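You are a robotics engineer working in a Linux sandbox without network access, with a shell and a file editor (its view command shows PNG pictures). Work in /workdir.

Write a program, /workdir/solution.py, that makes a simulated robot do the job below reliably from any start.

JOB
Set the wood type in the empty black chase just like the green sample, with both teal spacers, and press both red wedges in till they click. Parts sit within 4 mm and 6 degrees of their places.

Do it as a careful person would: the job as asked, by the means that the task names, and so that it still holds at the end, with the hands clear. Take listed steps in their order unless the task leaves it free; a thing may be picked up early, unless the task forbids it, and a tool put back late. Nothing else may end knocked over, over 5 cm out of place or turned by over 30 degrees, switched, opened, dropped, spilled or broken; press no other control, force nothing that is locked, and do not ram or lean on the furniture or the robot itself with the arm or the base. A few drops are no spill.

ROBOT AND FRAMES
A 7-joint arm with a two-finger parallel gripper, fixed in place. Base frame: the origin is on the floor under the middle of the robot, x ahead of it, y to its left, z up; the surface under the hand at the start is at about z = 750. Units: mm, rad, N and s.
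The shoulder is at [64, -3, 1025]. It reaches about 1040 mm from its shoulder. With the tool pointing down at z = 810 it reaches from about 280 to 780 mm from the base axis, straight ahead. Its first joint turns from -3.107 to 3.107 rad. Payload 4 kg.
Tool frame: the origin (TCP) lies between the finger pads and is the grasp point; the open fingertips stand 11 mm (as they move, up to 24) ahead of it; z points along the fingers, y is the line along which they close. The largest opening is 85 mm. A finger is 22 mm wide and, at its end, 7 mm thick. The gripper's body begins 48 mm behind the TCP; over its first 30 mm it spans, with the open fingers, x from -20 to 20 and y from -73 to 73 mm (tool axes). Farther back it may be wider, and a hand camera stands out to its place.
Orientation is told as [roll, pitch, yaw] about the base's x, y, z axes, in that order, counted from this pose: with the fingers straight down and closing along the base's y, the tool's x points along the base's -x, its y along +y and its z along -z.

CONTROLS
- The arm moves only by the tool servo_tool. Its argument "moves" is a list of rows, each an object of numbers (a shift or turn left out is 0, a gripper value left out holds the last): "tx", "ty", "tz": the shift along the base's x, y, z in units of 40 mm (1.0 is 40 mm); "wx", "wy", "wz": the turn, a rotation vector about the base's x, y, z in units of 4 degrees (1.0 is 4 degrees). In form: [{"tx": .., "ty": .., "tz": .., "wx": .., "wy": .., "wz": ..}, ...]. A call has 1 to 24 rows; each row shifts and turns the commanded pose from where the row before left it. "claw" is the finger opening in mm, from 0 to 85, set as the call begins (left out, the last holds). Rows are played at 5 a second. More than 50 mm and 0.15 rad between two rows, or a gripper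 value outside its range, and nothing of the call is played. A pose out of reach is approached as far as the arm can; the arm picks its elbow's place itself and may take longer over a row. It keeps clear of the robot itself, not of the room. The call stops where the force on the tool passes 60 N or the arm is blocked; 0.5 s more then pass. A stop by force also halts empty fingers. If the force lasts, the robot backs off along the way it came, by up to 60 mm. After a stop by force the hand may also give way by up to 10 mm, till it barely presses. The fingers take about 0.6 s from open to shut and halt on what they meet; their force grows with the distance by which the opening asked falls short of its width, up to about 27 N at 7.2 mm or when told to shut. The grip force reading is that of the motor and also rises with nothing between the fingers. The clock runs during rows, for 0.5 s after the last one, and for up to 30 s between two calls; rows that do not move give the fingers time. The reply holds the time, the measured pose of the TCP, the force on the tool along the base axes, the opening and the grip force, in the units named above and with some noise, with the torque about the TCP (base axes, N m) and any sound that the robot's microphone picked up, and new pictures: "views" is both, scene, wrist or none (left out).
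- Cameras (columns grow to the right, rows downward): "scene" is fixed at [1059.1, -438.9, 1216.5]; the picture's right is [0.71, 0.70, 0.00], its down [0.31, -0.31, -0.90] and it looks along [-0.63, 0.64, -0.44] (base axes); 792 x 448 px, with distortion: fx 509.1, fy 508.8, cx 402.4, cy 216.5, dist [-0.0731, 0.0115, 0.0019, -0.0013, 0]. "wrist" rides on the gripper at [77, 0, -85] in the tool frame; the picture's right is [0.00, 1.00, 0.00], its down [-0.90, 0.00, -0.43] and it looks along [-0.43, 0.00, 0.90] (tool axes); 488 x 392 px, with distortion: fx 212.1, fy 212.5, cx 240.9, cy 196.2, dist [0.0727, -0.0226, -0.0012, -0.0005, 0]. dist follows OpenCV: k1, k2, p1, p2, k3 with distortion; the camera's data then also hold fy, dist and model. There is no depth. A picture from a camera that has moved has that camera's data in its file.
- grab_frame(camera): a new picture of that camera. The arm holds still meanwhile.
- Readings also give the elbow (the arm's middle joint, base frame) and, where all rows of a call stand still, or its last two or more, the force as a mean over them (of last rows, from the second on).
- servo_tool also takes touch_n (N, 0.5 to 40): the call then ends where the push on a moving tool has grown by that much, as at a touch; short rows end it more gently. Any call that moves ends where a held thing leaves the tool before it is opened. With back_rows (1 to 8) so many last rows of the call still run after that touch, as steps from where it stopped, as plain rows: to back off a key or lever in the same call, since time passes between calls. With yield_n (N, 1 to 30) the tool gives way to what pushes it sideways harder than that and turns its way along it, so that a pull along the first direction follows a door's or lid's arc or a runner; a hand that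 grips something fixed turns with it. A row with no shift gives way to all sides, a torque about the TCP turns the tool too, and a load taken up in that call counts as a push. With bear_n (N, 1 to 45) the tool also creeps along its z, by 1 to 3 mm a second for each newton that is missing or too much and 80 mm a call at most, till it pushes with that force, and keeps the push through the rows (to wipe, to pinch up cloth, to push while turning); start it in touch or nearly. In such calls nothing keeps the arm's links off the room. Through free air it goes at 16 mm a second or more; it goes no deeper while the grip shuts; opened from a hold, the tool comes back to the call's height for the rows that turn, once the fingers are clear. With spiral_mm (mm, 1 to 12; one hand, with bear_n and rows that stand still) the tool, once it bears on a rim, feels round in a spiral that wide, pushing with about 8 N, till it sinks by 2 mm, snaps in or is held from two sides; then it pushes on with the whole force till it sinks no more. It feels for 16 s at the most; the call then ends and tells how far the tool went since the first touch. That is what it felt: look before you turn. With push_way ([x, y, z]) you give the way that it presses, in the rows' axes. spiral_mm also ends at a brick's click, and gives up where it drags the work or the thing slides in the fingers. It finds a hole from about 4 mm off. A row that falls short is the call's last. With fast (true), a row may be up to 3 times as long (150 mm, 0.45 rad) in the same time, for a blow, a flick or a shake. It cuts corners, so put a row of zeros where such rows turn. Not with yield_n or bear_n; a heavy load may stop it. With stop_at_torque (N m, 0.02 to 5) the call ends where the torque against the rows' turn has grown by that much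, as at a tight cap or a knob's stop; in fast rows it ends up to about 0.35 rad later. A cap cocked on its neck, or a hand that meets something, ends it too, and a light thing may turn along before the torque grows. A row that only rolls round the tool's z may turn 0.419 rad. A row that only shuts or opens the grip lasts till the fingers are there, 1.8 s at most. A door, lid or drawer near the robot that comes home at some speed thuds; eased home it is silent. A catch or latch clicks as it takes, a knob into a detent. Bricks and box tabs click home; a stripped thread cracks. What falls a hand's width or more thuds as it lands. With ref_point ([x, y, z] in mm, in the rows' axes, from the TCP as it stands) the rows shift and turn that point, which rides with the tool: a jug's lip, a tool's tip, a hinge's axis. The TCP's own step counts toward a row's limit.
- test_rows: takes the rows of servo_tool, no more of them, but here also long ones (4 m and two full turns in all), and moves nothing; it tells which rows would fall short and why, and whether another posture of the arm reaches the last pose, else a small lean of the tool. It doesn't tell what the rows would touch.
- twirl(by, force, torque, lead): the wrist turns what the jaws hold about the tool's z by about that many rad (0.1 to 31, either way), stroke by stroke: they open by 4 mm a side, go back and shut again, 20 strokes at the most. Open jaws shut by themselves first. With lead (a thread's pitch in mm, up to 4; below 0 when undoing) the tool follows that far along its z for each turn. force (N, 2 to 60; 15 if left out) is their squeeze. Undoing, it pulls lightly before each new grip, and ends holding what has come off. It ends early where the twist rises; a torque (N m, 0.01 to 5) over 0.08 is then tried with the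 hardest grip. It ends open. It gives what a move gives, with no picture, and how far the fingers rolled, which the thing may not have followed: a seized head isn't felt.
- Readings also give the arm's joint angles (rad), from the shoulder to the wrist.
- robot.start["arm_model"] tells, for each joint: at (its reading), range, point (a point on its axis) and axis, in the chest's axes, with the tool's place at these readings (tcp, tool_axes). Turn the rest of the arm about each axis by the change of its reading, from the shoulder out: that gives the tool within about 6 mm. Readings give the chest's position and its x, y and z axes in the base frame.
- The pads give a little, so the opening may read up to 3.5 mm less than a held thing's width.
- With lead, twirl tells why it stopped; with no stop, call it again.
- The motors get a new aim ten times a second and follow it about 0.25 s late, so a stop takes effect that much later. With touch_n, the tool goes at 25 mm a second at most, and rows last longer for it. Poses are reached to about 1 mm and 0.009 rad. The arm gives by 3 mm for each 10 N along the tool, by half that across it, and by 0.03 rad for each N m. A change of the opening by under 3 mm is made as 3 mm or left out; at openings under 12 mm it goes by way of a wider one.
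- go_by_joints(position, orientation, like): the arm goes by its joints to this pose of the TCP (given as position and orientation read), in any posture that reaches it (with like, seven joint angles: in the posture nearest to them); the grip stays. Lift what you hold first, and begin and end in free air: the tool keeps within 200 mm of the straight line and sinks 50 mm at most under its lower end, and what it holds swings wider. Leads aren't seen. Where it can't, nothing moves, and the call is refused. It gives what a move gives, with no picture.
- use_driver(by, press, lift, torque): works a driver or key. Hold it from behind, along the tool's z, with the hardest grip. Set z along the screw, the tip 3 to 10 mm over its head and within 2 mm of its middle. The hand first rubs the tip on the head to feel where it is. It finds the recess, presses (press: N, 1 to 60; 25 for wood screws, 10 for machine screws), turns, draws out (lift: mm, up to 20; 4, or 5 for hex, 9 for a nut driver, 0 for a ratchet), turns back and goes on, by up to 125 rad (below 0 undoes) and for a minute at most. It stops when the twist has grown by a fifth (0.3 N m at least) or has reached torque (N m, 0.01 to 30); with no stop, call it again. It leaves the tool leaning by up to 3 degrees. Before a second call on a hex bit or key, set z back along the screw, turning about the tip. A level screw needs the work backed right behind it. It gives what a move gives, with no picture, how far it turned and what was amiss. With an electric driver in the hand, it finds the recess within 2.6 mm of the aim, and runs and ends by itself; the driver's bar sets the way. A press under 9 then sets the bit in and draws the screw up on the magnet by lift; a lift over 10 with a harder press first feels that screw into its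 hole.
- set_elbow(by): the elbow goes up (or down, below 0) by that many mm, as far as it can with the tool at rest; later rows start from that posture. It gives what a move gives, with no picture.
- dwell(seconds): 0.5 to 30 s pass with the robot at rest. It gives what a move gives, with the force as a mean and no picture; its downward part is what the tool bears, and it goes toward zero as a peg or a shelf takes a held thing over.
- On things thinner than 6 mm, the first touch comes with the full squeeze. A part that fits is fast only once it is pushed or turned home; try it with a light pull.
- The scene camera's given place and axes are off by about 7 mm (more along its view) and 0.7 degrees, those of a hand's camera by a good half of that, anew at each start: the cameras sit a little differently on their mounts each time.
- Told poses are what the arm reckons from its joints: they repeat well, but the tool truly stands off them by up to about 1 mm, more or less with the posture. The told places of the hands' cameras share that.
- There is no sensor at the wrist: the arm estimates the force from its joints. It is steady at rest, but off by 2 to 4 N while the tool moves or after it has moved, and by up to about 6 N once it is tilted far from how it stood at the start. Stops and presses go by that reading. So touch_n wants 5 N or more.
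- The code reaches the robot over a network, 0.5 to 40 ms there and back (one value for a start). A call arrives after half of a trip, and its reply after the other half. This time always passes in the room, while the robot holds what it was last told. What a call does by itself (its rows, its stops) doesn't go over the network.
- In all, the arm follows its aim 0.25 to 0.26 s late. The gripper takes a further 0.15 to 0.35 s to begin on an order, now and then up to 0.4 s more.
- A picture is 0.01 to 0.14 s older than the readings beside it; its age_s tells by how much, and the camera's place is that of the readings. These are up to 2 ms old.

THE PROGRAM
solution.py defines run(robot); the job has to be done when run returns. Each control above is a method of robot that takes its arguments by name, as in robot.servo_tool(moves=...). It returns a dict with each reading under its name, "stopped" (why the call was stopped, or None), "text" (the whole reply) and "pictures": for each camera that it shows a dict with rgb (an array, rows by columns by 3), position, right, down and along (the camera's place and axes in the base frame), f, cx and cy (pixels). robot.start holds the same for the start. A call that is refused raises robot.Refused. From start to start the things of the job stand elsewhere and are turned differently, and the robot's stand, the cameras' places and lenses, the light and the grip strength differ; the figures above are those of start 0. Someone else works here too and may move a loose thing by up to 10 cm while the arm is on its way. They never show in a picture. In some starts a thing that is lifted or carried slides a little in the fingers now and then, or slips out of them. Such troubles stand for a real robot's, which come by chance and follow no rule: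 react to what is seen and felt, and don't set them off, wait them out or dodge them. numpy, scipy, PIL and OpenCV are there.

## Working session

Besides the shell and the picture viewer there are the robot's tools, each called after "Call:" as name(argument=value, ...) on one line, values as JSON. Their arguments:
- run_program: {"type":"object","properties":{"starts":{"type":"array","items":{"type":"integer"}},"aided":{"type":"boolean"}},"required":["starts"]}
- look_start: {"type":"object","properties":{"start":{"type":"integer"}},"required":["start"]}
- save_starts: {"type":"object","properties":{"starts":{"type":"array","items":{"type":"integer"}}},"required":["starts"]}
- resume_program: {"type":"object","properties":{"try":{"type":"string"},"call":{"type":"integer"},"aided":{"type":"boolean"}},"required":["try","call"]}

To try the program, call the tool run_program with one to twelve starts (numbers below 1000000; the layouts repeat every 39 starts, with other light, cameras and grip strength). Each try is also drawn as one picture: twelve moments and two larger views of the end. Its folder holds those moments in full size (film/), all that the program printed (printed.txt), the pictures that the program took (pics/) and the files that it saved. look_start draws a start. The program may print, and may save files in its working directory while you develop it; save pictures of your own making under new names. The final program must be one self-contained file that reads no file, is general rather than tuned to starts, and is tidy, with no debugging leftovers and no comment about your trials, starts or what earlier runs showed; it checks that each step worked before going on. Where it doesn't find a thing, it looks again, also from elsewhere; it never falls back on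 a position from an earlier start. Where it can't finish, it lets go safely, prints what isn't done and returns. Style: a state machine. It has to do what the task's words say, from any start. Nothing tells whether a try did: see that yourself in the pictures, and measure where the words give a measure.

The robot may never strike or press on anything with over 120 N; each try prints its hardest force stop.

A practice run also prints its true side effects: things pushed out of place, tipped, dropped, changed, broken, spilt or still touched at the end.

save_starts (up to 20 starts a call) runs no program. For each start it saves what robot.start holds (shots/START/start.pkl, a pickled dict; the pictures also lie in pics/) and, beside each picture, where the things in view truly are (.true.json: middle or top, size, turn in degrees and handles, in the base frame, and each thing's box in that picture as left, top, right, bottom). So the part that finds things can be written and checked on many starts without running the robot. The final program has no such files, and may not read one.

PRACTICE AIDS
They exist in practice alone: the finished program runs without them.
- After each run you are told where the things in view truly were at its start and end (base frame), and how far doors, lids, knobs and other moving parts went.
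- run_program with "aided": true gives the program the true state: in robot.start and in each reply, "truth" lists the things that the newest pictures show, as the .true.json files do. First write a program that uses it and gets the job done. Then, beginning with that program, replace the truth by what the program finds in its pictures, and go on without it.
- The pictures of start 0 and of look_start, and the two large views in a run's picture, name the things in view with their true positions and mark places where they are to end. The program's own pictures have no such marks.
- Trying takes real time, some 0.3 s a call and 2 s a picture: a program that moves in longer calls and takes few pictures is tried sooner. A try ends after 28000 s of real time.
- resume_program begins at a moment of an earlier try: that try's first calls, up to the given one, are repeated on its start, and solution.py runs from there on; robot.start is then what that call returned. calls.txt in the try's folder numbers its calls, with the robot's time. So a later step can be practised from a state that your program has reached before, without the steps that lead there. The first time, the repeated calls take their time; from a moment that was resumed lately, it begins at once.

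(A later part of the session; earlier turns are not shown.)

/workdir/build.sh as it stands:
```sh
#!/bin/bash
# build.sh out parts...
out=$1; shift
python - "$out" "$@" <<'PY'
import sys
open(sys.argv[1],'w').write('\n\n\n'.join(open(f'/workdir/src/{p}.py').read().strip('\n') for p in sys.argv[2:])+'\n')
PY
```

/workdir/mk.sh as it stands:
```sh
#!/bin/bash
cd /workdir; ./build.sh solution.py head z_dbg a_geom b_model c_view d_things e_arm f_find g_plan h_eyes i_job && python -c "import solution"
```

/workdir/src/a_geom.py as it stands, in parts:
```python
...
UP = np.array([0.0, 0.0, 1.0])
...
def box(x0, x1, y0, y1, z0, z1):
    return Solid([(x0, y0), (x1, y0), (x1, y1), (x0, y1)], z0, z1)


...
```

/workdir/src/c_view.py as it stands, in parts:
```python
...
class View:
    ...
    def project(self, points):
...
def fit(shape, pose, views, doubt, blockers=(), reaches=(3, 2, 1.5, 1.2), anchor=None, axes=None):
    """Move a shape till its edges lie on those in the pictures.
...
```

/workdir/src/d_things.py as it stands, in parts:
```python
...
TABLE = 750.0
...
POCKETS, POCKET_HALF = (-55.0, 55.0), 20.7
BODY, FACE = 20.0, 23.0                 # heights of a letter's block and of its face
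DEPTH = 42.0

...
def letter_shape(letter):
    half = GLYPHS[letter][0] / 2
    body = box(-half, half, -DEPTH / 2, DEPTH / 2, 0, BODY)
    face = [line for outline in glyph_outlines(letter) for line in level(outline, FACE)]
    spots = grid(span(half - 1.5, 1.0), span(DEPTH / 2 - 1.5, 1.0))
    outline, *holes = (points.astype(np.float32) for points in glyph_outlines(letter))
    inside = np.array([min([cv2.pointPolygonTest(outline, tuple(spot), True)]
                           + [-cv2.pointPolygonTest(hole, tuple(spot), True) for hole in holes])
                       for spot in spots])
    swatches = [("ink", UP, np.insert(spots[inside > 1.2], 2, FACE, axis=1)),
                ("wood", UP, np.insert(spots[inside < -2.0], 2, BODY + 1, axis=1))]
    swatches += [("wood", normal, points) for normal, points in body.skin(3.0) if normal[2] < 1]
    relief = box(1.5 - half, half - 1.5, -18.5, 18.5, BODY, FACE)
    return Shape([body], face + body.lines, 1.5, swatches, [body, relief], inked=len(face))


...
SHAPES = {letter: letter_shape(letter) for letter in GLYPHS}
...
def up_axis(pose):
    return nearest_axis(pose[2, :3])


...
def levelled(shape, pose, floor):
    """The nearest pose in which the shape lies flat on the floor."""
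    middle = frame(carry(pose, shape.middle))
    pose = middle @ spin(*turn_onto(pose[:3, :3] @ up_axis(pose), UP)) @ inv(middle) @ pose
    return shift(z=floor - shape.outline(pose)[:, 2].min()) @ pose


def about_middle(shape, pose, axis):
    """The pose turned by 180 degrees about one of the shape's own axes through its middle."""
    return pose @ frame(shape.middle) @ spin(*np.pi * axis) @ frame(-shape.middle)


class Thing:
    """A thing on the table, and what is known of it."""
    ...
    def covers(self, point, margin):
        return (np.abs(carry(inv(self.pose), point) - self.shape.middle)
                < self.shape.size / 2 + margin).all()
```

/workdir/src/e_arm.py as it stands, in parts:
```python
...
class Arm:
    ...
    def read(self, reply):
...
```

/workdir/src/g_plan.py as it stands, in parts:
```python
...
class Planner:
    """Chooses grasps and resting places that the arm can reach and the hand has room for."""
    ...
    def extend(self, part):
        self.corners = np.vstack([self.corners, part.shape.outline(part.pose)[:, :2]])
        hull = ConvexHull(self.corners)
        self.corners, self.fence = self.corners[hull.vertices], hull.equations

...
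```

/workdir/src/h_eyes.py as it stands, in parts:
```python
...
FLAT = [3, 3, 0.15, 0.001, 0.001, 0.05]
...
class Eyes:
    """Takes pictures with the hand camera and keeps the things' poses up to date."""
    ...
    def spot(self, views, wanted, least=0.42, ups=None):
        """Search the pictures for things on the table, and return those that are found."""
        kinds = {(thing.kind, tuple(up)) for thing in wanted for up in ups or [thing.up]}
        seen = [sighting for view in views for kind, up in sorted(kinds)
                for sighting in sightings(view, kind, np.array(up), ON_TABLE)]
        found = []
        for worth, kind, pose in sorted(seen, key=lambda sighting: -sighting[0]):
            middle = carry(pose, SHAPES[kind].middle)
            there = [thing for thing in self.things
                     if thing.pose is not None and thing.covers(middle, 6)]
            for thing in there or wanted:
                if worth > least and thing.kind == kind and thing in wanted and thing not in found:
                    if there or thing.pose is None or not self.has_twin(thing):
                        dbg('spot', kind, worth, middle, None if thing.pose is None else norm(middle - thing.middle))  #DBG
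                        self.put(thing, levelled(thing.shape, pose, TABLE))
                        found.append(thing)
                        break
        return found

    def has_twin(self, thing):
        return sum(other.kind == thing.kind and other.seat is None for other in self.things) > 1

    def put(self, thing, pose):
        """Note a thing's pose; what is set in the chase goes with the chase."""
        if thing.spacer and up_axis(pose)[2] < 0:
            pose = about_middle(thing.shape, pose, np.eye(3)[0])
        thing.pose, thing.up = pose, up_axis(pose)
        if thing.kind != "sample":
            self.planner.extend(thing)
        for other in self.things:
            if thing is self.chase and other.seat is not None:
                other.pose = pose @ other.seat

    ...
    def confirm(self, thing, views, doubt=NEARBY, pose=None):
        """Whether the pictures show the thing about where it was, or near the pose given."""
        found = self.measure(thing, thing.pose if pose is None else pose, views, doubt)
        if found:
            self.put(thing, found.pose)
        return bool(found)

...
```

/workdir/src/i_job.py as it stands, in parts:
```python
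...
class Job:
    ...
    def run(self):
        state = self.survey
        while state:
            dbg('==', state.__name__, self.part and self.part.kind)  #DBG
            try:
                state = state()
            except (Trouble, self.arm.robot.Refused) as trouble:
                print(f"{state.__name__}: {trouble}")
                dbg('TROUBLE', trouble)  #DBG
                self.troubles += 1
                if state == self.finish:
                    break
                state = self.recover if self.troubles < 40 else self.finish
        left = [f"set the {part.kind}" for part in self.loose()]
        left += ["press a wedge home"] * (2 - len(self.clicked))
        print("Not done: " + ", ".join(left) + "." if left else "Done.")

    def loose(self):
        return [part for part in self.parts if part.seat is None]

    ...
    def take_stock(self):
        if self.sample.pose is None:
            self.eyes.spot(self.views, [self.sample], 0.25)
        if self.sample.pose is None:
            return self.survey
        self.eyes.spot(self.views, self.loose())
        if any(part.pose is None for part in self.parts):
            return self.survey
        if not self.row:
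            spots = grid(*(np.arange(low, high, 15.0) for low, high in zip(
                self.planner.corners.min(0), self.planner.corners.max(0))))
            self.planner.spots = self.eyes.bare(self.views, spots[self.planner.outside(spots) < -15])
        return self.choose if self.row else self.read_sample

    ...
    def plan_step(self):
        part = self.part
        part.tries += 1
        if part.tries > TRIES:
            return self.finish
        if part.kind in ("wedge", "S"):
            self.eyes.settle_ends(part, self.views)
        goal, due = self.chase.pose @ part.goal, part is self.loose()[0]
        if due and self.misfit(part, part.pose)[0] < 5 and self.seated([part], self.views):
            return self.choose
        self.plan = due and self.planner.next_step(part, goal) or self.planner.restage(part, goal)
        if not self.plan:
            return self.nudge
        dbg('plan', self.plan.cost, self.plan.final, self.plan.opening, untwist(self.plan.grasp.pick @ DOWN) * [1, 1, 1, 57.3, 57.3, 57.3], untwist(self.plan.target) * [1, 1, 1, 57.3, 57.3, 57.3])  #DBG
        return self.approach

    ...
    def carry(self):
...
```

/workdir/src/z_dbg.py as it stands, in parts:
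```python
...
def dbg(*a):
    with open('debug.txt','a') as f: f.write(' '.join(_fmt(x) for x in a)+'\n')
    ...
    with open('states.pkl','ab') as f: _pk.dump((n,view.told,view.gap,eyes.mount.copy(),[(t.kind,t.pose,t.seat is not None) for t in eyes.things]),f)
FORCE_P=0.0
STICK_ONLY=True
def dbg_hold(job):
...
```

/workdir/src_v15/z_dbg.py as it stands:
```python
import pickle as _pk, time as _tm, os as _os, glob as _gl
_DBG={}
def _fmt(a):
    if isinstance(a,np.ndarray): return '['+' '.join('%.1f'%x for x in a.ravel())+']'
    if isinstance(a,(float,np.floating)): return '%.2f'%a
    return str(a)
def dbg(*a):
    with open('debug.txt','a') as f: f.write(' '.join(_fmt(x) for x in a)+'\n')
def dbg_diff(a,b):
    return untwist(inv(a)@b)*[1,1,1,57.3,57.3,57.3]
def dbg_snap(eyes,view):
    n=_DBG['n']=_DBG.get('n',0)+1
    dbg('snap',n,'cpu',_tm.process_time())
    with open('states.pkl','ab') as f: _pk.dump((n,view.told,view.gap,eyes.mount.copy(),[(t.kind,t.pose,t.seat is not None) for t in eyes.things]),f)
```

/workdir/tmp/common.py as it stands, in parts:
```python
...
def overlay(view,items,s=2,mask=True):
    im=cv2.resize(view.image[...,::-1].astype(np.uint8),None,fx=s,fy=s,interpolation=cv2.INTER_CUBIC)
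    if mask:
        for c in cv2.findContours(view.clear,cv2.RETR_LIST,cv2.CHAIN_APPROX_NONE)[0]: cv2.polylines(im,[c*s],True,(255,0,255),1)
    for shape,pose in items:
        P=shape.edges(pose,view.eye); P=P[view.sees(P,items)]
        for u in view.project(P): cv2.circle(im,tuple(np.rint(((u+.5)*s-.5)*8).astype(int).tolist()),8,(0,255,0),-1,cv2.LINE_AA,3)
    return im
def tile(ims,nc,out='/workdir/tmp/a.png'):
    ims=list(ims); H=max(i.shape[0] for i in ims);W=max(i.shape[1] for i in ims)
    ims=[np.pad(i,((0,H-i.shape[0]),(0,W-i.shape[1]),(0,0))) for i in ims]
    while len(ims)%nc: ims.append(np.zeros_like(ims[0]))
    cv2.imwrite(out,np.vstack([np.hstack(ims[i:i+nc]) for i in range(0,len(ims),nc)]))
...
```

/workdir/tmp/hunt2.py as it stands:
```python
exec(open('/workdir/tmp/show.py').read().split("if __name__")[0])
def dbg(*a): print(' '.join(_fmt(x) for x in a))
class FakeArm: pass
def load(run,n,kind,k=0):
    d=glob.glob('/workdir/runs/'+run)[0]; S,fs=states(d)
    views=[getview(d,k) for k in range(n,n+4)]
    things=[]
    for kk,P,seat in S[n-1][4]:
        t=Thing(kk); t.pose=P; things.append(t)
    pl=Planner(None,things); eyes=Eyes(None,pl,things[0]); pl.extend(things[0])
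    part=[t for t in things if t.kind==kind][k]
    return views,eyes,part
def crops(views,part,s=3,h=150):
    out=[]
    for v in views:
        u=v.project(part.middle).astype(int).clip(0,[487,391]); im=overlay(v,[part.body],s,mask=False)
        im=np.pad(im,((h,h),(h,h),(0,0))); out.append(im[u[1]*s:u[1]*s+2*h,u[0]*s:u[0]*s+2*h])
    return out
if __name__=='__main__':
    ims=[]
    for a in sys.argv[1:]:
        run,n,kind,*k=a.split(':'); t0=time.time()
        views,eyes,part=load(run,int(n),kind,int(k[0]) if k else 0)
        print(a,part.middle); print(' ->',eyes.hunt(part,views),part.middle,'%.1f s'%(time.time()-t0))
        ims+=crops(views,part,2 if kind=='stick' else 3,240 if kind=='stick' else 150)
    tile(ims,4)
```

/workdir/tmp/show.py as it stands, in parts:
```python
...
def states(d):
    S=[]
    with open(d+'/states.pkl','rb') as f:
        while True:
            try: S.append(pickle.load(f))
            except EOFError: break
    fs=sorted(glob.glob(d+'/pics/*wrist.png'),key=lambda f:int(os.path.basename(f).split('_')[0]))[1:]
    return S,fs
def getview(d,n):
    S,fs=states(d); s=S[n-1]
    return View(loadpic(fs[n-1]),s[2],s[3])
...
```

```bash
cd /workdir && ./mk.sh && grep -n "E" runs/017_start87/debug.txt | grep "measure E\|== .* E" | sed -n 1,60p | cut -c1-170; cat tmp/show.py
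```

```text
207:== locate E
209:measure E 1 flat sup 0.98 0.98 186 worst 0.98 col 1.00 d [0.1 0.1 0.0 0.0 -0.0 0.0]
211:== plan_step E
213:== approach E
215:measure E 2 flat sup 0.87 0.87 424 worst 0.85 col 1.00 d [0.0 0.3 -0.1 0.0 0.0 -0.2]
216:== grip E
218:== carry E
220:== recover E
221:== seek E
238:measure E 4 flat sup 0.71 0.77 867 worst 0.65 col 1.00 d [0.9 0.0 -0.3 -0.3 -2.6 -0.4]
239:== plan_step E
241:== approach E
243:measure E 5 flat sup 0.67 0.66 1089 worst 0.69 col 1.00 d [0.0 -0.1 0.2 -0.9 -0.0 0.0]
244:== grip E
246:== carry E
247:== inspect E
250:== set_down E
253:== choose E
254:== review E
262:== choose E
263:== locate E
265:measure E 1 FREE sup 0.59 0.81 224 worst 0.81 col 1.00 d [2.9 0.6 -1.5 0.1 -4.7 5.0]
267:== plan_step E
269:== approach E
271:measure E 2 flat sup 0.70 0.70 422 worst 0.63 col 1.00 d [-2.7 1.4 0.9 0.4 4.7 -5.1]
272:== grip E
274:== carry E
275:== inspect E
278:== set_down E
281:== choose E
282:== locate E
284:measure E 1 FREE sup 0.60 0.84 216 worst 0.84 col 1.00 d [1.9 0.6 -0.4 0.4 -4.0 -3.3]
287:== plan_step E
289:== approach E
291:measure E 2 flat sup 0.67 0.72 421 worst 0.58 col 1.00 d [-1.9 -0.6 0.8 0.1 4.0 3.3]
292:== grip E
294:== carry E
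295:== inspect E
298:== set_down E
301:== choose E
302:== locate E
304:measure E 1 FREE sup 0.57 0.81 224 worst 0.83 col 1.00 d [2.4 -0.2 -0.2 0.1 -3.8 5.9]
307:== plan_step E
309:== approach E
311:measure E 2 flat sup 0.67 0.69 421 worst 0.54 col 1.00 d [-2.3 1.1 0.9 0.6 3.7 -5.9]
312:== grip E
314:== carry E
315:== inspect E
318:== set_down E
320:== choose E
321:== locate E
323:measure E 1 FREE sup 0.58 0.84 215 worst 0.84 col 1.00 d [1.8 0.4 -0.4 0.7 -3.9 -2.2]
326:== plan_step E
328:== approach E
330:measure E 2 flat sup 0.69 0.72 420 worst 0.57 col 1.00 d [-1.8 -0.4 0.8 -0.0 3.9 2.2]
331:== grip E
333:== carry E
334:== inspect E
337:== set_down E
340:== choose E
exec(open('/workdir/tmp/common.py').read())
def states(d):
    S=[]
    with open(d+'/states.pkl','rb') as f:
        while True:
            try: S.append(pickle.load(f))
            except EOFError: break
    fs=sorted(glob.glob(d+'/pics/*wrist.png'),key=lambda f:int(os.path.basename(f).split('_')[0]))[1:]
    return S,fs
def getview(d,n):
    S,fs=states(d); s=S[n-1]
    return View(loadpic(fs[n-1]),s[2],s[3])
if __name__=='__main__':
    d=glob.glob('/workdir/runs/'+sys.argv[1])[0]; sc=float(sys.argv[2]); ov=int(sys.argv[3])
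    S,fs=states(d); ims=[]
    for n in map(int,sys.argv[4:]):
        v=getview(d,n); th=S[min(n,len(S)-1) if ov==2 else n-1][4]
        im=overlay(v,[(SHAPES[k],P) for k,P,_ in th if P is not None] if ov else [],sc if sc!=int(sc) else int(sc),mask=False)
        cv2.putText(im,str(n),(5,20),0,.7,(0,255,255),2); ims.append(im)
    tile(ims,min(len(ims),max(1,int(1990/(488*sc)))))
```

```bash
cd /workdir && sed -n 262,272p runs/017_start87/debug.txt | cut -c1-150; cat tmp/common.py; cat tmp/crop.py
```

```text
== choose E
== locate E
snap 53 cpu 124.69
measure E 1 FREE sup 0.59 0.81 224 worst 0.81 col 1.00 d [2.9 0.6 -1.5 0.1 -4.7 5.0]
spot wedge 0.79 [639.2 57.3 756.4] 0.74
== plan_step E
plan -1.76 False 58.00 [21.4 0.0 11.5 0.0 90.0 0.0] [571.9 85.1 760.5 58.1 -75.7 58.1]
== approach E
snap 54 cpu 127.81
measure E 2 flat sup 0.70 0.70 422 worst 0.63 col 1.00 d [-2.7 1.4 0.9 0.4 4.7 -5.1]
== grip E
import glob,json,pickle,sys,os,time
for f in ('head','z_dbg','a_geom','b_model','c_view','d_things','e_arm','f_find','g_plan','h_eyes'): exec(open(f'/workdir/src/{f}.py').read())
np.set_printoptions(suppress=True,linewidth=200,precision=3)
def loadpic(f):
    p=json.load(open(f[:-4]+'.json')); p['rgb']=cv2.imread(f)[...,::-1].copy(); return p
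def overlay(view,items,s=2,mask=True):
    im=cv2.resize(view.image[...,::-1].astype(np.uint8),None,fx=s,fy=s,interpolation=cv2.INTER_CUBIC)
    if mask:
        for c in cv2.findContours(view.clear,cv2.RETR_LIST,cv2.CHAIN_APPROX_NONE)[0]: cv2.polylines(im,[c*s],True,(255,0,255),1)
    for shape,pose in items:
        P=shape.edges(pose,view.eye); P=P[view.sees(P,items)]
        for u in view.project(P): cv2.circle(im,tuple(np.rint(((u+.5)*s-.5)*8).astype(int).tolist()),8,(0,255,0),-1,cv2.LINE_AA,3)
    return im
def tile(ims,nc,out='/workdir/tmp/a.png'):
    ims=list(ims); H=max(i.shape[0] for i in ims);W=max(i.shape[1] for i in ims)
    ims=[np.pad(i,((0,H-i.shape[0]),(0,W-i.shape[1]),(0,0))) for i in ims]
    while len(ims)%nc: ims.append(np.zeros_like(ims[0]))
    cv2.imwrite(out,np.vstack([np.hstack(ims[i:i+nc]) for i in range(0,len(ims),nc)]))
sys.path.insert(0,'/workdir/tmp')
import lay
def truth(s):
    out=[]
    for t in lay.things(s%39):
        n=t['name']; c=np.array(t['centre'],float); P=shift(c[0],c[1],t['foot_top_z'][0])@spin(z=np.radians(t['yaw']))
        if n.startswith('letter'): out.append((n.split()[1].upper(),P))
        elif n.startswith('spacing'): out.append((n.split()[1],P))
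        elif n=='red wedge': out.append(('wedge',P@shift(z=5.85)@spin(x=np.pi/2)@shift(z=-11.5)))
        elif n=='black chase': out.append(('chase',P))
    return out
exec(open('/workdir/tmp/show.py').read().split("if __name__")[0])
d=glob.glob('/workdir/runs/'+sys.argv[1])[0]; sc=int(sys.argv[2]); ov=int(sys.argv[3]); x0,y0,x1,y1=map(int,sys.argv[4].split(','))
S,fs=states(d); ims=[]
for n in map(int,sys.argv[5:]):
    v=getview(d,n); th=S[min(n,len(S)-1) if ov==2 else n-1][4]
    im=overlay(v,[(SHAPES[k],P) for k,P,_ in th if P is not None] if ov else [],sc,mask=False)[y0*sc:y1*sc,x0*sc:x1*sc].copy()
    cv2.putText(im,str(n),(5,20),0,.7,(0,255,255),2); ims.append(im)
tile(ims,min(len(ims),max(1,int(1990/((x1-x0)*sc)))))
```

```bash
cd /workdir && cat > tmp/t1.py <<'E'
exec(open('/workdir/tmp/hunt2.py').read().split("if __name__")[0])
d='/workdir/runs/017_start87'; S,fs=states(d)
ims=[]
for n in (53,54):
    v=getview(d,n)
    things=[]
    for kk,P,seat in S[n-1][4]:
        t=Thing(kk); t.pose=P; things.append(t)
    pl=Planner(None,things); eyes=Eyes(None,pl,things[0]); pl.extend(things[0])
    part=[t for t in things if t.kind=='E'][0]
    if n==54: part.pose=levelled(part.shape,part.pose,TABLE)
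    print(eyes.confirm(part,[v]))
    u=v.project(part.middle).astype(int)
    for ov in (0,1):
        im=overlay(v,[part.body] if ov else [],6,mask=False); im=np.pad(im,((250,250),(250,250),(0,0))); ims.append(im[u[1]*6:u[1]*6+500,u[0]*6:u[0]*6+500])
tile(ims,4)
E
python tmp/t1.py
```

```text
Traceback (most recent call last):
  File "/workdir/tmp/t1.py", line 1, in <module>
    exec(open('/workdir/tmp/hunt2.py').read().split("if __name__")[0])
    ~~~~^^^^^^^^^^^^^^^^^^^^^^^^^^^^^^^^^^^^^^^^^^^^^^^^^^^^^^^^^^^^^^
  File "<string>", line 1
    exec(open('/workdir/tmp/show.py').read().split("
                                                   ^
SyntaxError: unterminated string literal (detected at line 1)
```

View /workdir/tmp/a.png

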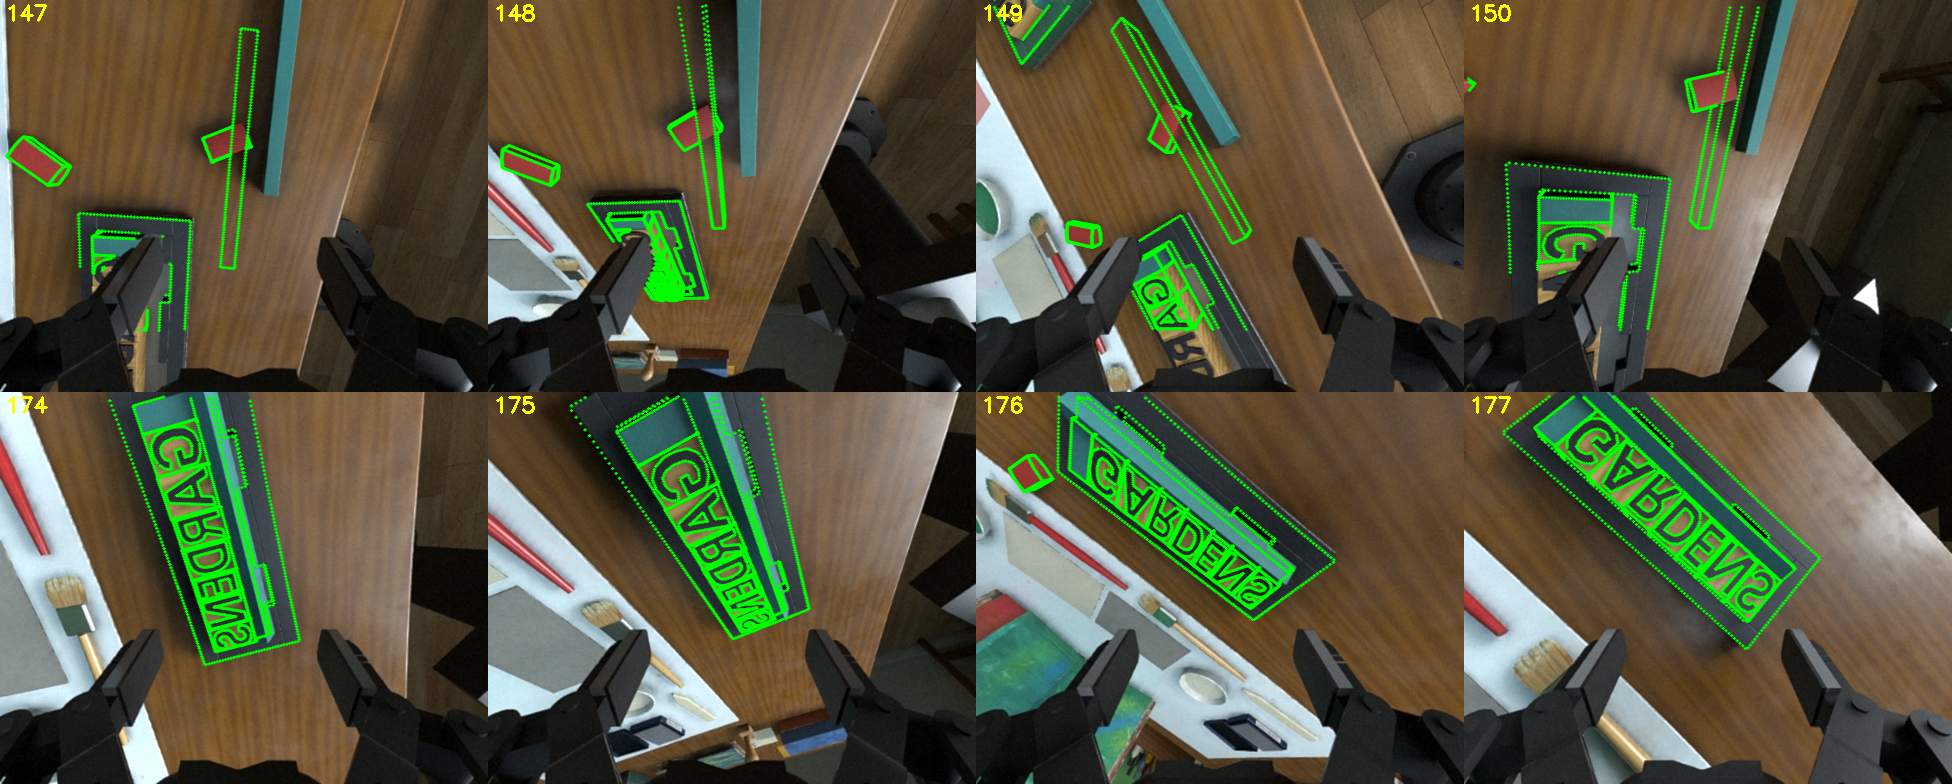

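```bash
cd /workdir && sed -i "1s/.*/__name__='x'; exec(open('\/workdir\/tmp\/hunt2.py').read())/" tmp/t1.py && python tmp/t1.py
```

```text
measure E 1 FREE sup 0.67 0.88 165 worst 0.88 col 1.00 d [2.1 2.4 0.4 -0.2 2.6 -8.2]
True
measure E 1 flat sup 0.81 0.85 238 worst 0.79 col 1.00 d [0.1 1.4 0.7 0.5 -0.0 0.0]
True
```

View /workdir/tmp/a.png

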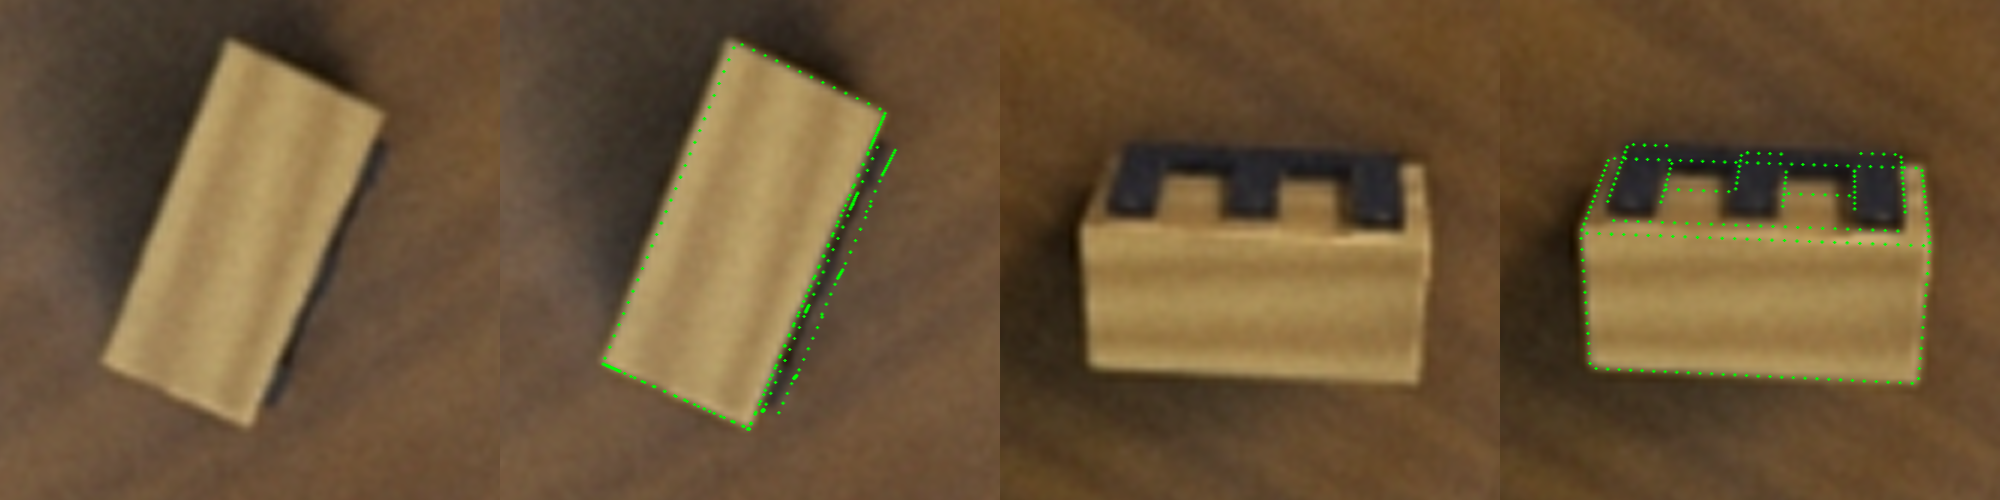

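```bash
cd /workdir && cat > tmp/t2.py <<'E'
__name__='x'; exec(open('/workdir/tmp/hunt2.py').read())
d='/workdir/runs/017_start87'; S,fs=states(d)
import re
txt=open(d+'/debug.txt').read().split('\n')
cases=[]
for i,l in enumerate(txt):
    m=re.match(r'measure ([A-Z]) (1|2|4) ',l)
    if m:
        n=int([x for x in txt[:i] if x.startswith('snap')][-1].split()[1]); cases.append((m[1],n,int(m[2])))
for kind,n,k in cases[:40]:
    P=[P for kk,P,_ in S[n][4] if kk==kind][0]
    if k==1: continue
    views=[getview(d,j) for j in range(n-k+1,n+1)]
    out=[]
    for h in (20,20.5,21,21.5):
        BODY=h; sh=letter_shape(kind)
        fs_=[fit(sh,levelled(sh,Q,TABLE),views,FLAT,(),(4,3,2,1.5,1.2)) for Q in (P,about_middle(sh,P,UP))]
        out.append(max(f.support for f in fs_))
    print(kind,n,k,up_axis(P),np.round(out,3))
E
python tmp/t2.py
```

```text
S 19 2 [ 0. -0.  1.] [0.438 0.456 0.482 0.485]
S 23 4 [-0. -0.  1.] [0.464 0.474 0.502 0.518]
S 23 4 [-0. -0.  1.] [0.464 0.474 0.502 0.518]
S 23 4 [-0. -0.  1.] [0.464 0.474 0.502 0.518]
N 29 2 [0. 0. 1.] [0.338 0.334 0.315 0.289]
N 33 4 [1. 0. 0.] [0.54  0.554 0.548 0.51 ]
N 38 2 [ 1. -0. -0.] [0.648 0.821 0.804 0.676]
N 41 2 [-0.  0.  1.] [0.791 0.816 0.818 0.857]
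E 45 2 [0. 0. 1.] [0.408 0.43  0.485 0.406]
E 49 4 [ 1. -0.  0.] [0.48  0.518 0.613 0.633]
E 54 2 [ 1.  0. -0.] [0.807 0.84  0.81  0.778]
E 57 2 [ 1. -0.  0.] [0.83  0.887 0.854 0.772]
E 60 2 [1. 0. 0.] [0.855 0.875 0.833 0.77 ]
E 63 2 [ 1.  0. -0.] [0.83  0.851 0.795 0.715]
E 66 2 [ 1.  0. -0.] [0.833 0.875 0.872 0.797]
E 69 2 [1. 0. 0.] [0.831 0.848 0.855 0.78 ]
E 72 2 [ 1. -0. -0.] [0.883 0.912 0.868 0.779]
E 75 2 [ 1. -0.  0.] [0.806 0.881 0.865 0.843]
```

```bash
cd /workdir && cat > tmp/ed.py <<'E'
def sub(f,a,b,n=1):
    f='/workdir/src/'+f; s=open(f).read(); assert s.count(a)==n,(f,a,s.count(a)); open(f,'w').write(s.replace(a,b))
E
python - <<'E'
exec(open('/workdir/tmp/ed.py').read())
sub('d_things.py','''BODY, FACE = 20.0, 23.0                 # heights of a letter's block and of its face
''','''BODY, SHOULDER, FACE = 20.0, 20.7, 23.0     # heights of a spacer, a letter's block and its face
''')
sub('d_things.py','box(-half, half, -DEPTH / 2, DEPTH / 2, 0, BODY)\n    face','box(-half, half, -DEPTH / 2, DEPTH / 2, 0, SHOULDER)\n    face')
sub('d_things.py','2, BODY + 1, axis=1','2, SHOULDER, axis=1')
sub('d_things.py','18.5, BODY, FACE)','18.5, SHOULDER, FACE)')
sub('i_job.py','if part.kind in ("wedge", "S"):','if not part.spacer and part.kind != "N":')
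sub('z_dbg.py','STICK_ONLY=True','STICK_ONLY=False')
E
./mk.sh; grep -n "def settle_ends" -A8 src/h_eyes.py
```

```text
132:    def settle_ends(self, part, views):
133-        """Decide between the part's pose and the turned one that looks much like it."""
134-        turned = about_middle(part.shape, part.pose, np.eye(3)[0 if part.kind == "wedge" else 2])
135-        fits = [self.measure(part, pose, views, SLIGHT) for pose in (part.pose, turned)]
136-        dbg('ends', part.kind, [f and (round(float(f.support), 3), f.count) for f in fits])  #DBG
137-        if any(fits):
138-            self.put(part, max(filter(None, fits), key=lambda found: found.support).pose)
139-
140-    def chase_in(self, views):
```

```bash
cd /workdir && python - <<'E'
exec(open('/workdir/tmp/ed.py').read())
s=open('src/h_eyes.py').read()
a=s.index('        found = []\n        for worth, kind, pose in sorted(seen'); b=s.index('    def put(self, thing, pose)')
s=s[:a]+'''        found = []
        for worth, kind, pose in sorted(seen, key=lambda sighting: -sighting[0]):
            middle = carry(pose, SHAPES[kind].middle)
            there = [thing for thing in self.things
                     if thing.pose is not None and thing.covers(middle, 6)]
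            rivals = [thing for thing in there or wanted
                      if thing.kind == kind and thing in wanted and thing not in found]
            if rivals and worth > least:
                thing = min(rivals, key=lambda rival: 0 if rival.pose is None
                            else norm(rival.middle - middle))
                dbg('spot', kind, worth, middle, None if thing.pose is None else norm(middle - thing.middle))  #DBG
                self.put(thing, levelled(thing.shape, pose, TABLE))
                found.append(thing)
        return found

'''+s[b:]
open('src/h_eyes.py','w').write(s)
sub('i_job.py','''        self.eyes.spot(self.views, self.loose())
        if any(''','''        found = self.eyes.spot(self.views, self.loose())
        if self.part in self.loose() and self.part not in found:
            self.eyes.spot(self.views, [self.part], 0.3, self.part.faces)
        if any(''')
sub('i_job.py','except (Trouble, self.arm.robot.Refused) as trouble:','except (Trouble, self.arm.robot.Refused, ValueError, cv2.error) as trouble:')
sub('i_job.py',"""dbg('TROUBLE', trouble)  #DBG""","""dbg('TROUBLE', trouble, '' if isinstance(trouble, Trouble) else __import__('traceback').format_exc())  #DBG""")
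sub('z_dbg.py','FORCE_P=0.0','FORCE_P=0.5')
E
./mk.sh
```

```text
(no output)
```

Call:
run_program(starts=[80,84,87,85])

```text
start 80: the program ran to its end; ended at 1576 s after 695 calls; force stops 0; side effects: none; picture: runs/019_start80/film.png
truly, at the start (base frame, mm): black chase middle [574.0, 278.0, 758.0], turned -63.0 degrees; letter d block middle [486.0, 422.0, 762.0], turned -34.0 degrees; letter g block middle [361.0, 368.0, 762.0], turned -29.0 degrees; letter s block middle [285.0, 518.0, 762.0], turned -111.0 degrees; letter a block middle [300.0, 388.0, 762.0], turned -132.0 degrees; letter n block middle [194.0, 613.0, 762.0], turned 4.0 degrees; letter e block middle [415.0, 237.0, 762.0], turned 170.0 degrees; letter r block middle [206.0, 436.0, 762.0], turned -152.0 degrees; spacing block middle [845.0, 156.0, 760.0], turned 130.0 degrees; spacing stick middle [713.0, -26.0, 760.0], turned 108.0 degrees; red wedge middle [475.0, 194.0, 756.0], turned 145.0 degrees; red wedge middle [750.0, 136.0, 756.0], turned -173.0 degrees; wooden paste brush middle [558.0, 502.0, 758.0], turned -43.0 degrees; red flat brush middle [724.0, 357.0, 758.0], turned -41.0 degrees; grey cover board middle [668.0, 527.0, 754.0], turned -42.0 degrees
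truly, at the end (base frame, mm): black chase middle [574.0, 278.0, 758.0], turned -63.0 degrees; letter d block middle [580.0, 299.0, 767.0], turned -63.0 degrees; letter g block middle [618.0, 222.0, 767.0], turned -63.0 degrees; letter s block middle [545.0, 367.0, 767.0], turned -63.0 degrees; letter a block middle [605.0, 249.0, 767.0], turned -63.0 degrees; letter n block middle [557.0, 343.0, 767.0], turned -63.0 degrees; letter e block middle [569.0, 320.0, 767.0], turned -63.0 degrees; letter r block middle [592.0, 275.0, 767.0], turned -63.0 degrees; spacing block middle [629.0, 201.0, 765.0], turned 117.0 degrees; spacing stick middle [562.0, 271.0, 765.0], turned 117.0 degrees; red wedge middle [574.0, 216.0, 767.0], turned -63.0 degrees; red wedge middle [525.0, 314.0, 767.0], turned 117.0 degrees; red flat brush middle [724.0, 357.0, 758.0], turned -41.0 degrees; wooden paste brush middle [558.0, 502.0, 758.0], turned -43.0 degrees; cream cover board middle [788.0, 417.0, 754.0], turned -42.0 degrees; grey cover board middle [668.0, 527.0, 754.0], turned -42.0 degrees
truly, parts that move: right table drawer slides from 0 (shut) to 320 (open) mm: 0 at the start, 0 to 0 on the way, 0 at the end; left table drawer slides from 0 (shut) to 320 (open) mm: 0 at the start, 0 to 0 on the way, 0 at the end
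carry: forced drop
carry: forced drop
carry: forced drop
carry: forced drop
carry: forced drop
carry: forced drop
Done.

start 84: the program ran to its end; ended at 1366 s after 605 calls; force stops 0; side effects: none; picture: runs/019_start84/film.png
truly, at the start (base frame, mm): black chase middle [609.0, 264.0, 758.0], turned -23.0 degrees; letter d block middle [460.0, 466.0, 762.0], turned -15.0 degrees; letter g block middle [290.0, 518.0, 762.0], turned 91.0 degrees; letter s block middle [485.0, 204.0, 762.0], turned -156.0 degrees; letter a block middle [254.0, 423.0, 762.0], turned -175.0 degrees; letter n block middle [461.0, 376.0, 762.0], turned -47.0 degrees; letter e block middle [349.0, 469.0, 762.0], turned -165.0 degrees; letter r block middle [531.0, 121.0, 762.0], turned -170.0 degrees; spacing block middle [656.0, -52.0, 760.0], turned -128.0 degrees; spacing stick middle [731.0, -59.0, 760.0], turned -53.0 degrees; red wedge middle [771.0, 103.0, 756.0], turned -116.0 degrees; red wedge middle [713.0, 130.0, 756.0], turned 69.0 degrees; blue glued book block middle [172.0, 610.0, 786.0], turned 48.0 degrees; rust glued book block middle [169.0, 608.0, 762.0], turned 45.0 degrees; rubber stamp middle [325.0, 672.0, 789.0], turned -45.0 degrees; bone folder middle [501.0, 573.0, 756.0], turned -37.0 degrees
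truly, at the end (base frame, mm): black chase middle [609.0, 264.0, 758.0], turned -23.0 degrees; letter d block middle [601.0, 283.0, 767.0], turned -23.0 degrees; letter g block middle [680.0, 248.0, 767.0], turned -23.0 degrees; letter s block middle [529.0, 313.0, 767.0], turned -23.0 degrees; letter a block middle [652.0, 260.0, 767.0], turned -23.0 degrees; letter n block middle [554.0, 303.0, 767.0], turned -23.0 degrees; letter e block middle [578.0, 292.0, 767.0], turned -23.0 degrees; letter r block middle [625.0, 272.0, 767.0], turned -23.0 degrees; spacing block middle [703.0, 239.0, 765.0], turned -23.0 degrees; spacing stick middle [604.0, 251.0, 765.0], turned 157.0 degrees; red wedge middle [649.0, 216.0, 767.0], turned -24.0 degrees; red wedge middle [548.0, 260.0, 767.0], turned -23.0 degrees; wooden paste brush middle [629.0, 431.0, 758.0], turned -43.0 degrees; red flat brush middle [795.0, 286.0, 758.0], turned -41.0 degrees; grey cover board middle [739.0, 456.0, 754.0], turned -42.0 degrees; paste dish middle [629.0, 545.0, 762.0], turned -45.0 degrees
carry: forced drop
insert: the S met something on its way in
carry: forced drop
carry: the arm did not get there (stopped in row 15: the held thing left the tool; the commanded pose is now the measured one)
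carry: forced drop
carry: forced drop
carry: forced drop
carry: forced drop
carry: forced drop
carry: forced drop
Done.

start 87: the program ran to its end; ended at 1608 s after 683 calls; force stops 0; side effects: none; picture: runs/019_start87/film.png
truly, at the start (base frame, mm): black chase middle [532.0, 244.0, 758.0], turned -39.0 degrees; letter d block middle [356.0, 433.0, 762.0], turned 126.0 degrees; letter g block middle [173.0, 439.0, 762.0], turned 62.0 degrees; letter s block middle [524.0, 387.0, 762.0], turned 57.0 degrees; letter a block middle [249.0, 387.0, 762.0], turned 112.0 degrees; letter n block middle [372.0, 321.0, 762.0], turned -131.0 degrees; letter e block middle [440.0, 449.0, 762.0], turned 162.0 degrees; letter r block middle [412.0, 366.0, 762.0], turned -74.0 degrees; spacing block middle [699.0, 120.0, 760.0], turned -6.0 degrees; spacing stick middle [711.0, -114.0, 760.0], turned 144.0 degrees; red wedge middle [638.0, 58.0, 756.0], turned -103.0 degrees; red wedge middle [717.0, 211.0, 756.0], turned -165.0 degrees; wooden paste brush middle [558.0, 431.0, 758.0], turned -43.0 degrees; red flat brush middle [724.0, 286.0, 758.0], turned -41.0 degrees
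truly, at the end (base frame, mm): black chase middle [446.0, 281.0, 758.0], turned -25.0 degrees; letter d block middle [436.0, 297.0, 767.0], turned -25.0 degrees; letter g block middle [516.0, 264.0, 767.0], turned -25.0 degrees; letter s block middle [367.0, 332.0, 767.0], turned -25.0 degrees; letter a block middle [488.0, 277.0, 767.0], turned -25.0 degrees; letter n block middle [390.0, 319.0, 767.0], turned -25.0 degrees; letter e block middle [413.0, 307.0, 767.0], turned -25.0 degrees; letter r block middle [462.0, 289.0, 767.0], turned -25.0 degrees; spacing block middle [538.0, 254.0, 765.0], turned -25.0 degrees; spacing stick middle [439.0, 265.0, 765.0], turned -25.0 degrees; red wedge middle [638.0, 58.0, 756.0], turned -103.0 degrees; red wedge middle [313.0, 352.0, 756.0], turned 107.0 degrees; blue glued book block middle [101.0, 610.0, 786.0], turned 48.0 degrees; rubber stamp middle [254.0, 672.0, 789.0], turned -45.0 degrees; rust glued book block middle [99.0, 608.0, 762.0], turned 45.0 degrees; bone folder middle [431.0, 573.0, 756.0], turned -37.0 degrees
carry: forced drop
carry: forced drop
carry: the arm did not get there (stopped in row 4: the held thing left the tool; the commanded pose is now the measured one)
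carry: the arm did not get there (stopped in row 17: the held thing left the tool; the commanded pose is now the measured one)
carry: forced drop
carry: forced drop
carry: forced drop
carry: forced drop
grip: the fingers met something beside the wedge
grip: the fingers met something beside the wedge
grip: the fingers met something beside the wedge
grip: the fingers met something beside the wedge
grip: the fingers met something beside the wedge
grip: the fingers met something beside the wedge
grip: the fingers met something beside the wedge
grip: the fingers met something beside the wedge
grip: the fingers met something beside the wedge
Not done: set the wedge, set the wedge, press a wedge home, press a wedge home.

start 85: the program ran to its end; ended at 1344 s after 611 calls; force stops 0; side effects: none; picture: runs/019_start85/film.png
truly, at the start (base frame, mm): black chase middle [584.0, 241.0, 758.0], turned -166.0 degrees; letter d block middle [405.0, 412.0, 762.0], turned 69.0 degrees; letter g block middle [439.0, 467.0, 762.0], turned -133.0 degrees; letter s block middle [483.0, 115.0, 762.0], turned 52.0 degrees; letter a block middle [342.0, 322.0, 762.0], turned -132.0 degrees; letter n block middle [422.0, 604.0, 764.0], turned -145.0 degrees; letter e block middle [305.0, 482.0, 762.0], turned 52.0 degrees; letter r block middle [403.0, 266.0, 762.0], turned -117.0 degrees; spacing block middle [751.0, 116.0, 760.0], turned -106.0 degrees; spacing stick middle [724.0, -27.0, 760.0], turned 131.0 degrees; red wedge middle [753.0, 207.0, 756.0], turned 34.0 degrees; red wedge middle [714.0, 59.0, 756.0], turned -68.0 degrees; wooden paste brush middle [647.0, 439.0, 758.0], turned -44.0 degrees; left table drawer middle [444.0, 444.0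, 658.0], slid to 0.0 (shut 0.0, open 320.0); bone folder middle [521.0, 583.0, 756.0], turned -38.0 degrees; paste dish middle [649.0, 552.0, 762.0], turned -46.0 degrees
truly, at the end (base frame, mm): black chase middle [584.0, 241.0, 758.0], turned -166.0 degrees; letter d block middle [603.0, 232.0, 767.0], turned -166.0 degrees; letter g block middle [520.0, 210.0, 767.0], turned -166.0 degrees; letter s block middle [678.0, 251.0, 767.0], turned -166.0 degrees; letter a block middle [549.0, 218.0, 767.0], turned -166.0 degrees; letter n block middle [652.0, 244.0, 767.0], turned -166.0 degrees; letter e block middle [627.0, 238.0, 767.0], turned -166.0 degrees; letter r block middle [577.0, 225.0, 767.0], turned -166.0 degrees; spacing block middle [496.0, 205.0, 765.0], turned -166.0 degrees; spacing stick middle [581.0, 255.0, 765.0], turned -166.0 degrees; red wedge middle [524.0, 255.0, 767.0], turned 14.0 degrees; red wedge middle [631.0, 282.0, 767.0], turned -166.0 degrees; wooden paste brush middle [647.0, 439.0, 758.0], turned -44.0 degrees; red flat brush middle [811.0, 291.0, 758.0], turned -42.0 degrees; left table drawer middle [444.0, 444.0, 658.0], slid to 0.0 (shut 0.0, open 320.0); grey cover board middle [757.0, 462.0, 754.0], turned -43.0 degrees
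truly, parts that move: left table drawer slides from 0 (shut) to 320 (open) mm: 0 at the start, 0 to 0 on the way, 0 at the end
carry: forced drop
carry: the arm did not get there (stopped in row 12: the held thing left the tool; the commanded pose is now the measured one)
carry: forced drop
carry: forced drop
carry: forced drop
carry: forced drop
carry: forced drop
carry: forced drop
carry: forced drop
carry: the arm did not get there (stopped in row 14: the held thing left the tool; the commanded pose is now the measured one)
Done.
```

```bash
cd /workdir; grep -n "chase\|TROUBLE" runs/019_start87/debug.txt | awk '{ if ($0 ~ /TROUBLE|spot/ || ($2+0)<0.6) print }' | cut -c1-160 | head -60; cat runs/019_start87/printed.txt | head -30; wc -l runs/019_start87/debug.txt
```

```text
13:spot chase 0.71 [534.9 244.1 758.4] None
83:TROUBLE forced drop 
252:TROUBLE forced drop 
369:TROUBLE the arm did not get there (stopped in row 4: the held thing left the tool; the commanded pose is now the measured one) 
448:TROUBLE the arm did not get there (stopped in row 17: the held thing left the tool; the commanded pose is now the measured one) 
479:TROUBLE forced drop 
559:TROUBLE forced drop 
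713:TROUBLE forced drop 
923:TROUBLE forced drop 
953:TROUBLE the fingers met something beside the wedge 
983:TROUBLE the fingers met something beside the wedge 
1013:TROUBLE the fingers met something beside the wedge 
1043:TROUBLE the fingers met something beside the wedge 
1073:TROUBLE the fingers met something beside the wedge 
1103:TROUBLE the fingers met something beside the wedge 
1133:TROUBLE the fingers met something beside the wedge 
1163:TROUBLE the fingers met something beside the wedge 
1193:TROUBLE the fingers met something beside the wedge 
carry: forced drop
carry: forced drop
carry: the arm did not get there (stopped in row 4: the held thing left the tool; the commanded pose is now the measured one)
carry: the arm did not get there (stopped in row 17: the held thing left the tool; the commanded pose is now the measured one)
carry: forced drop
carry: forced drop
carry: forced drop
carry: forced drop
grip: the fingers met something beside the wedge
grip: the fingers met something beside the wedge
grip: the fingers met something beside the wedge
grip: the fingers met something beside the wedge
grip: the fingers met something beside the wedge
grip: the fingers met something beside the wedge
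grip: the fingers met something beside the wedge
grip: the fingers met something beside the wedge
grip: the fingers met something beside the wedge
Not done: set the wedge, set the wedge, press a wedge home, press a wedge home.
1214 runs/019_start87/debug.txt
```

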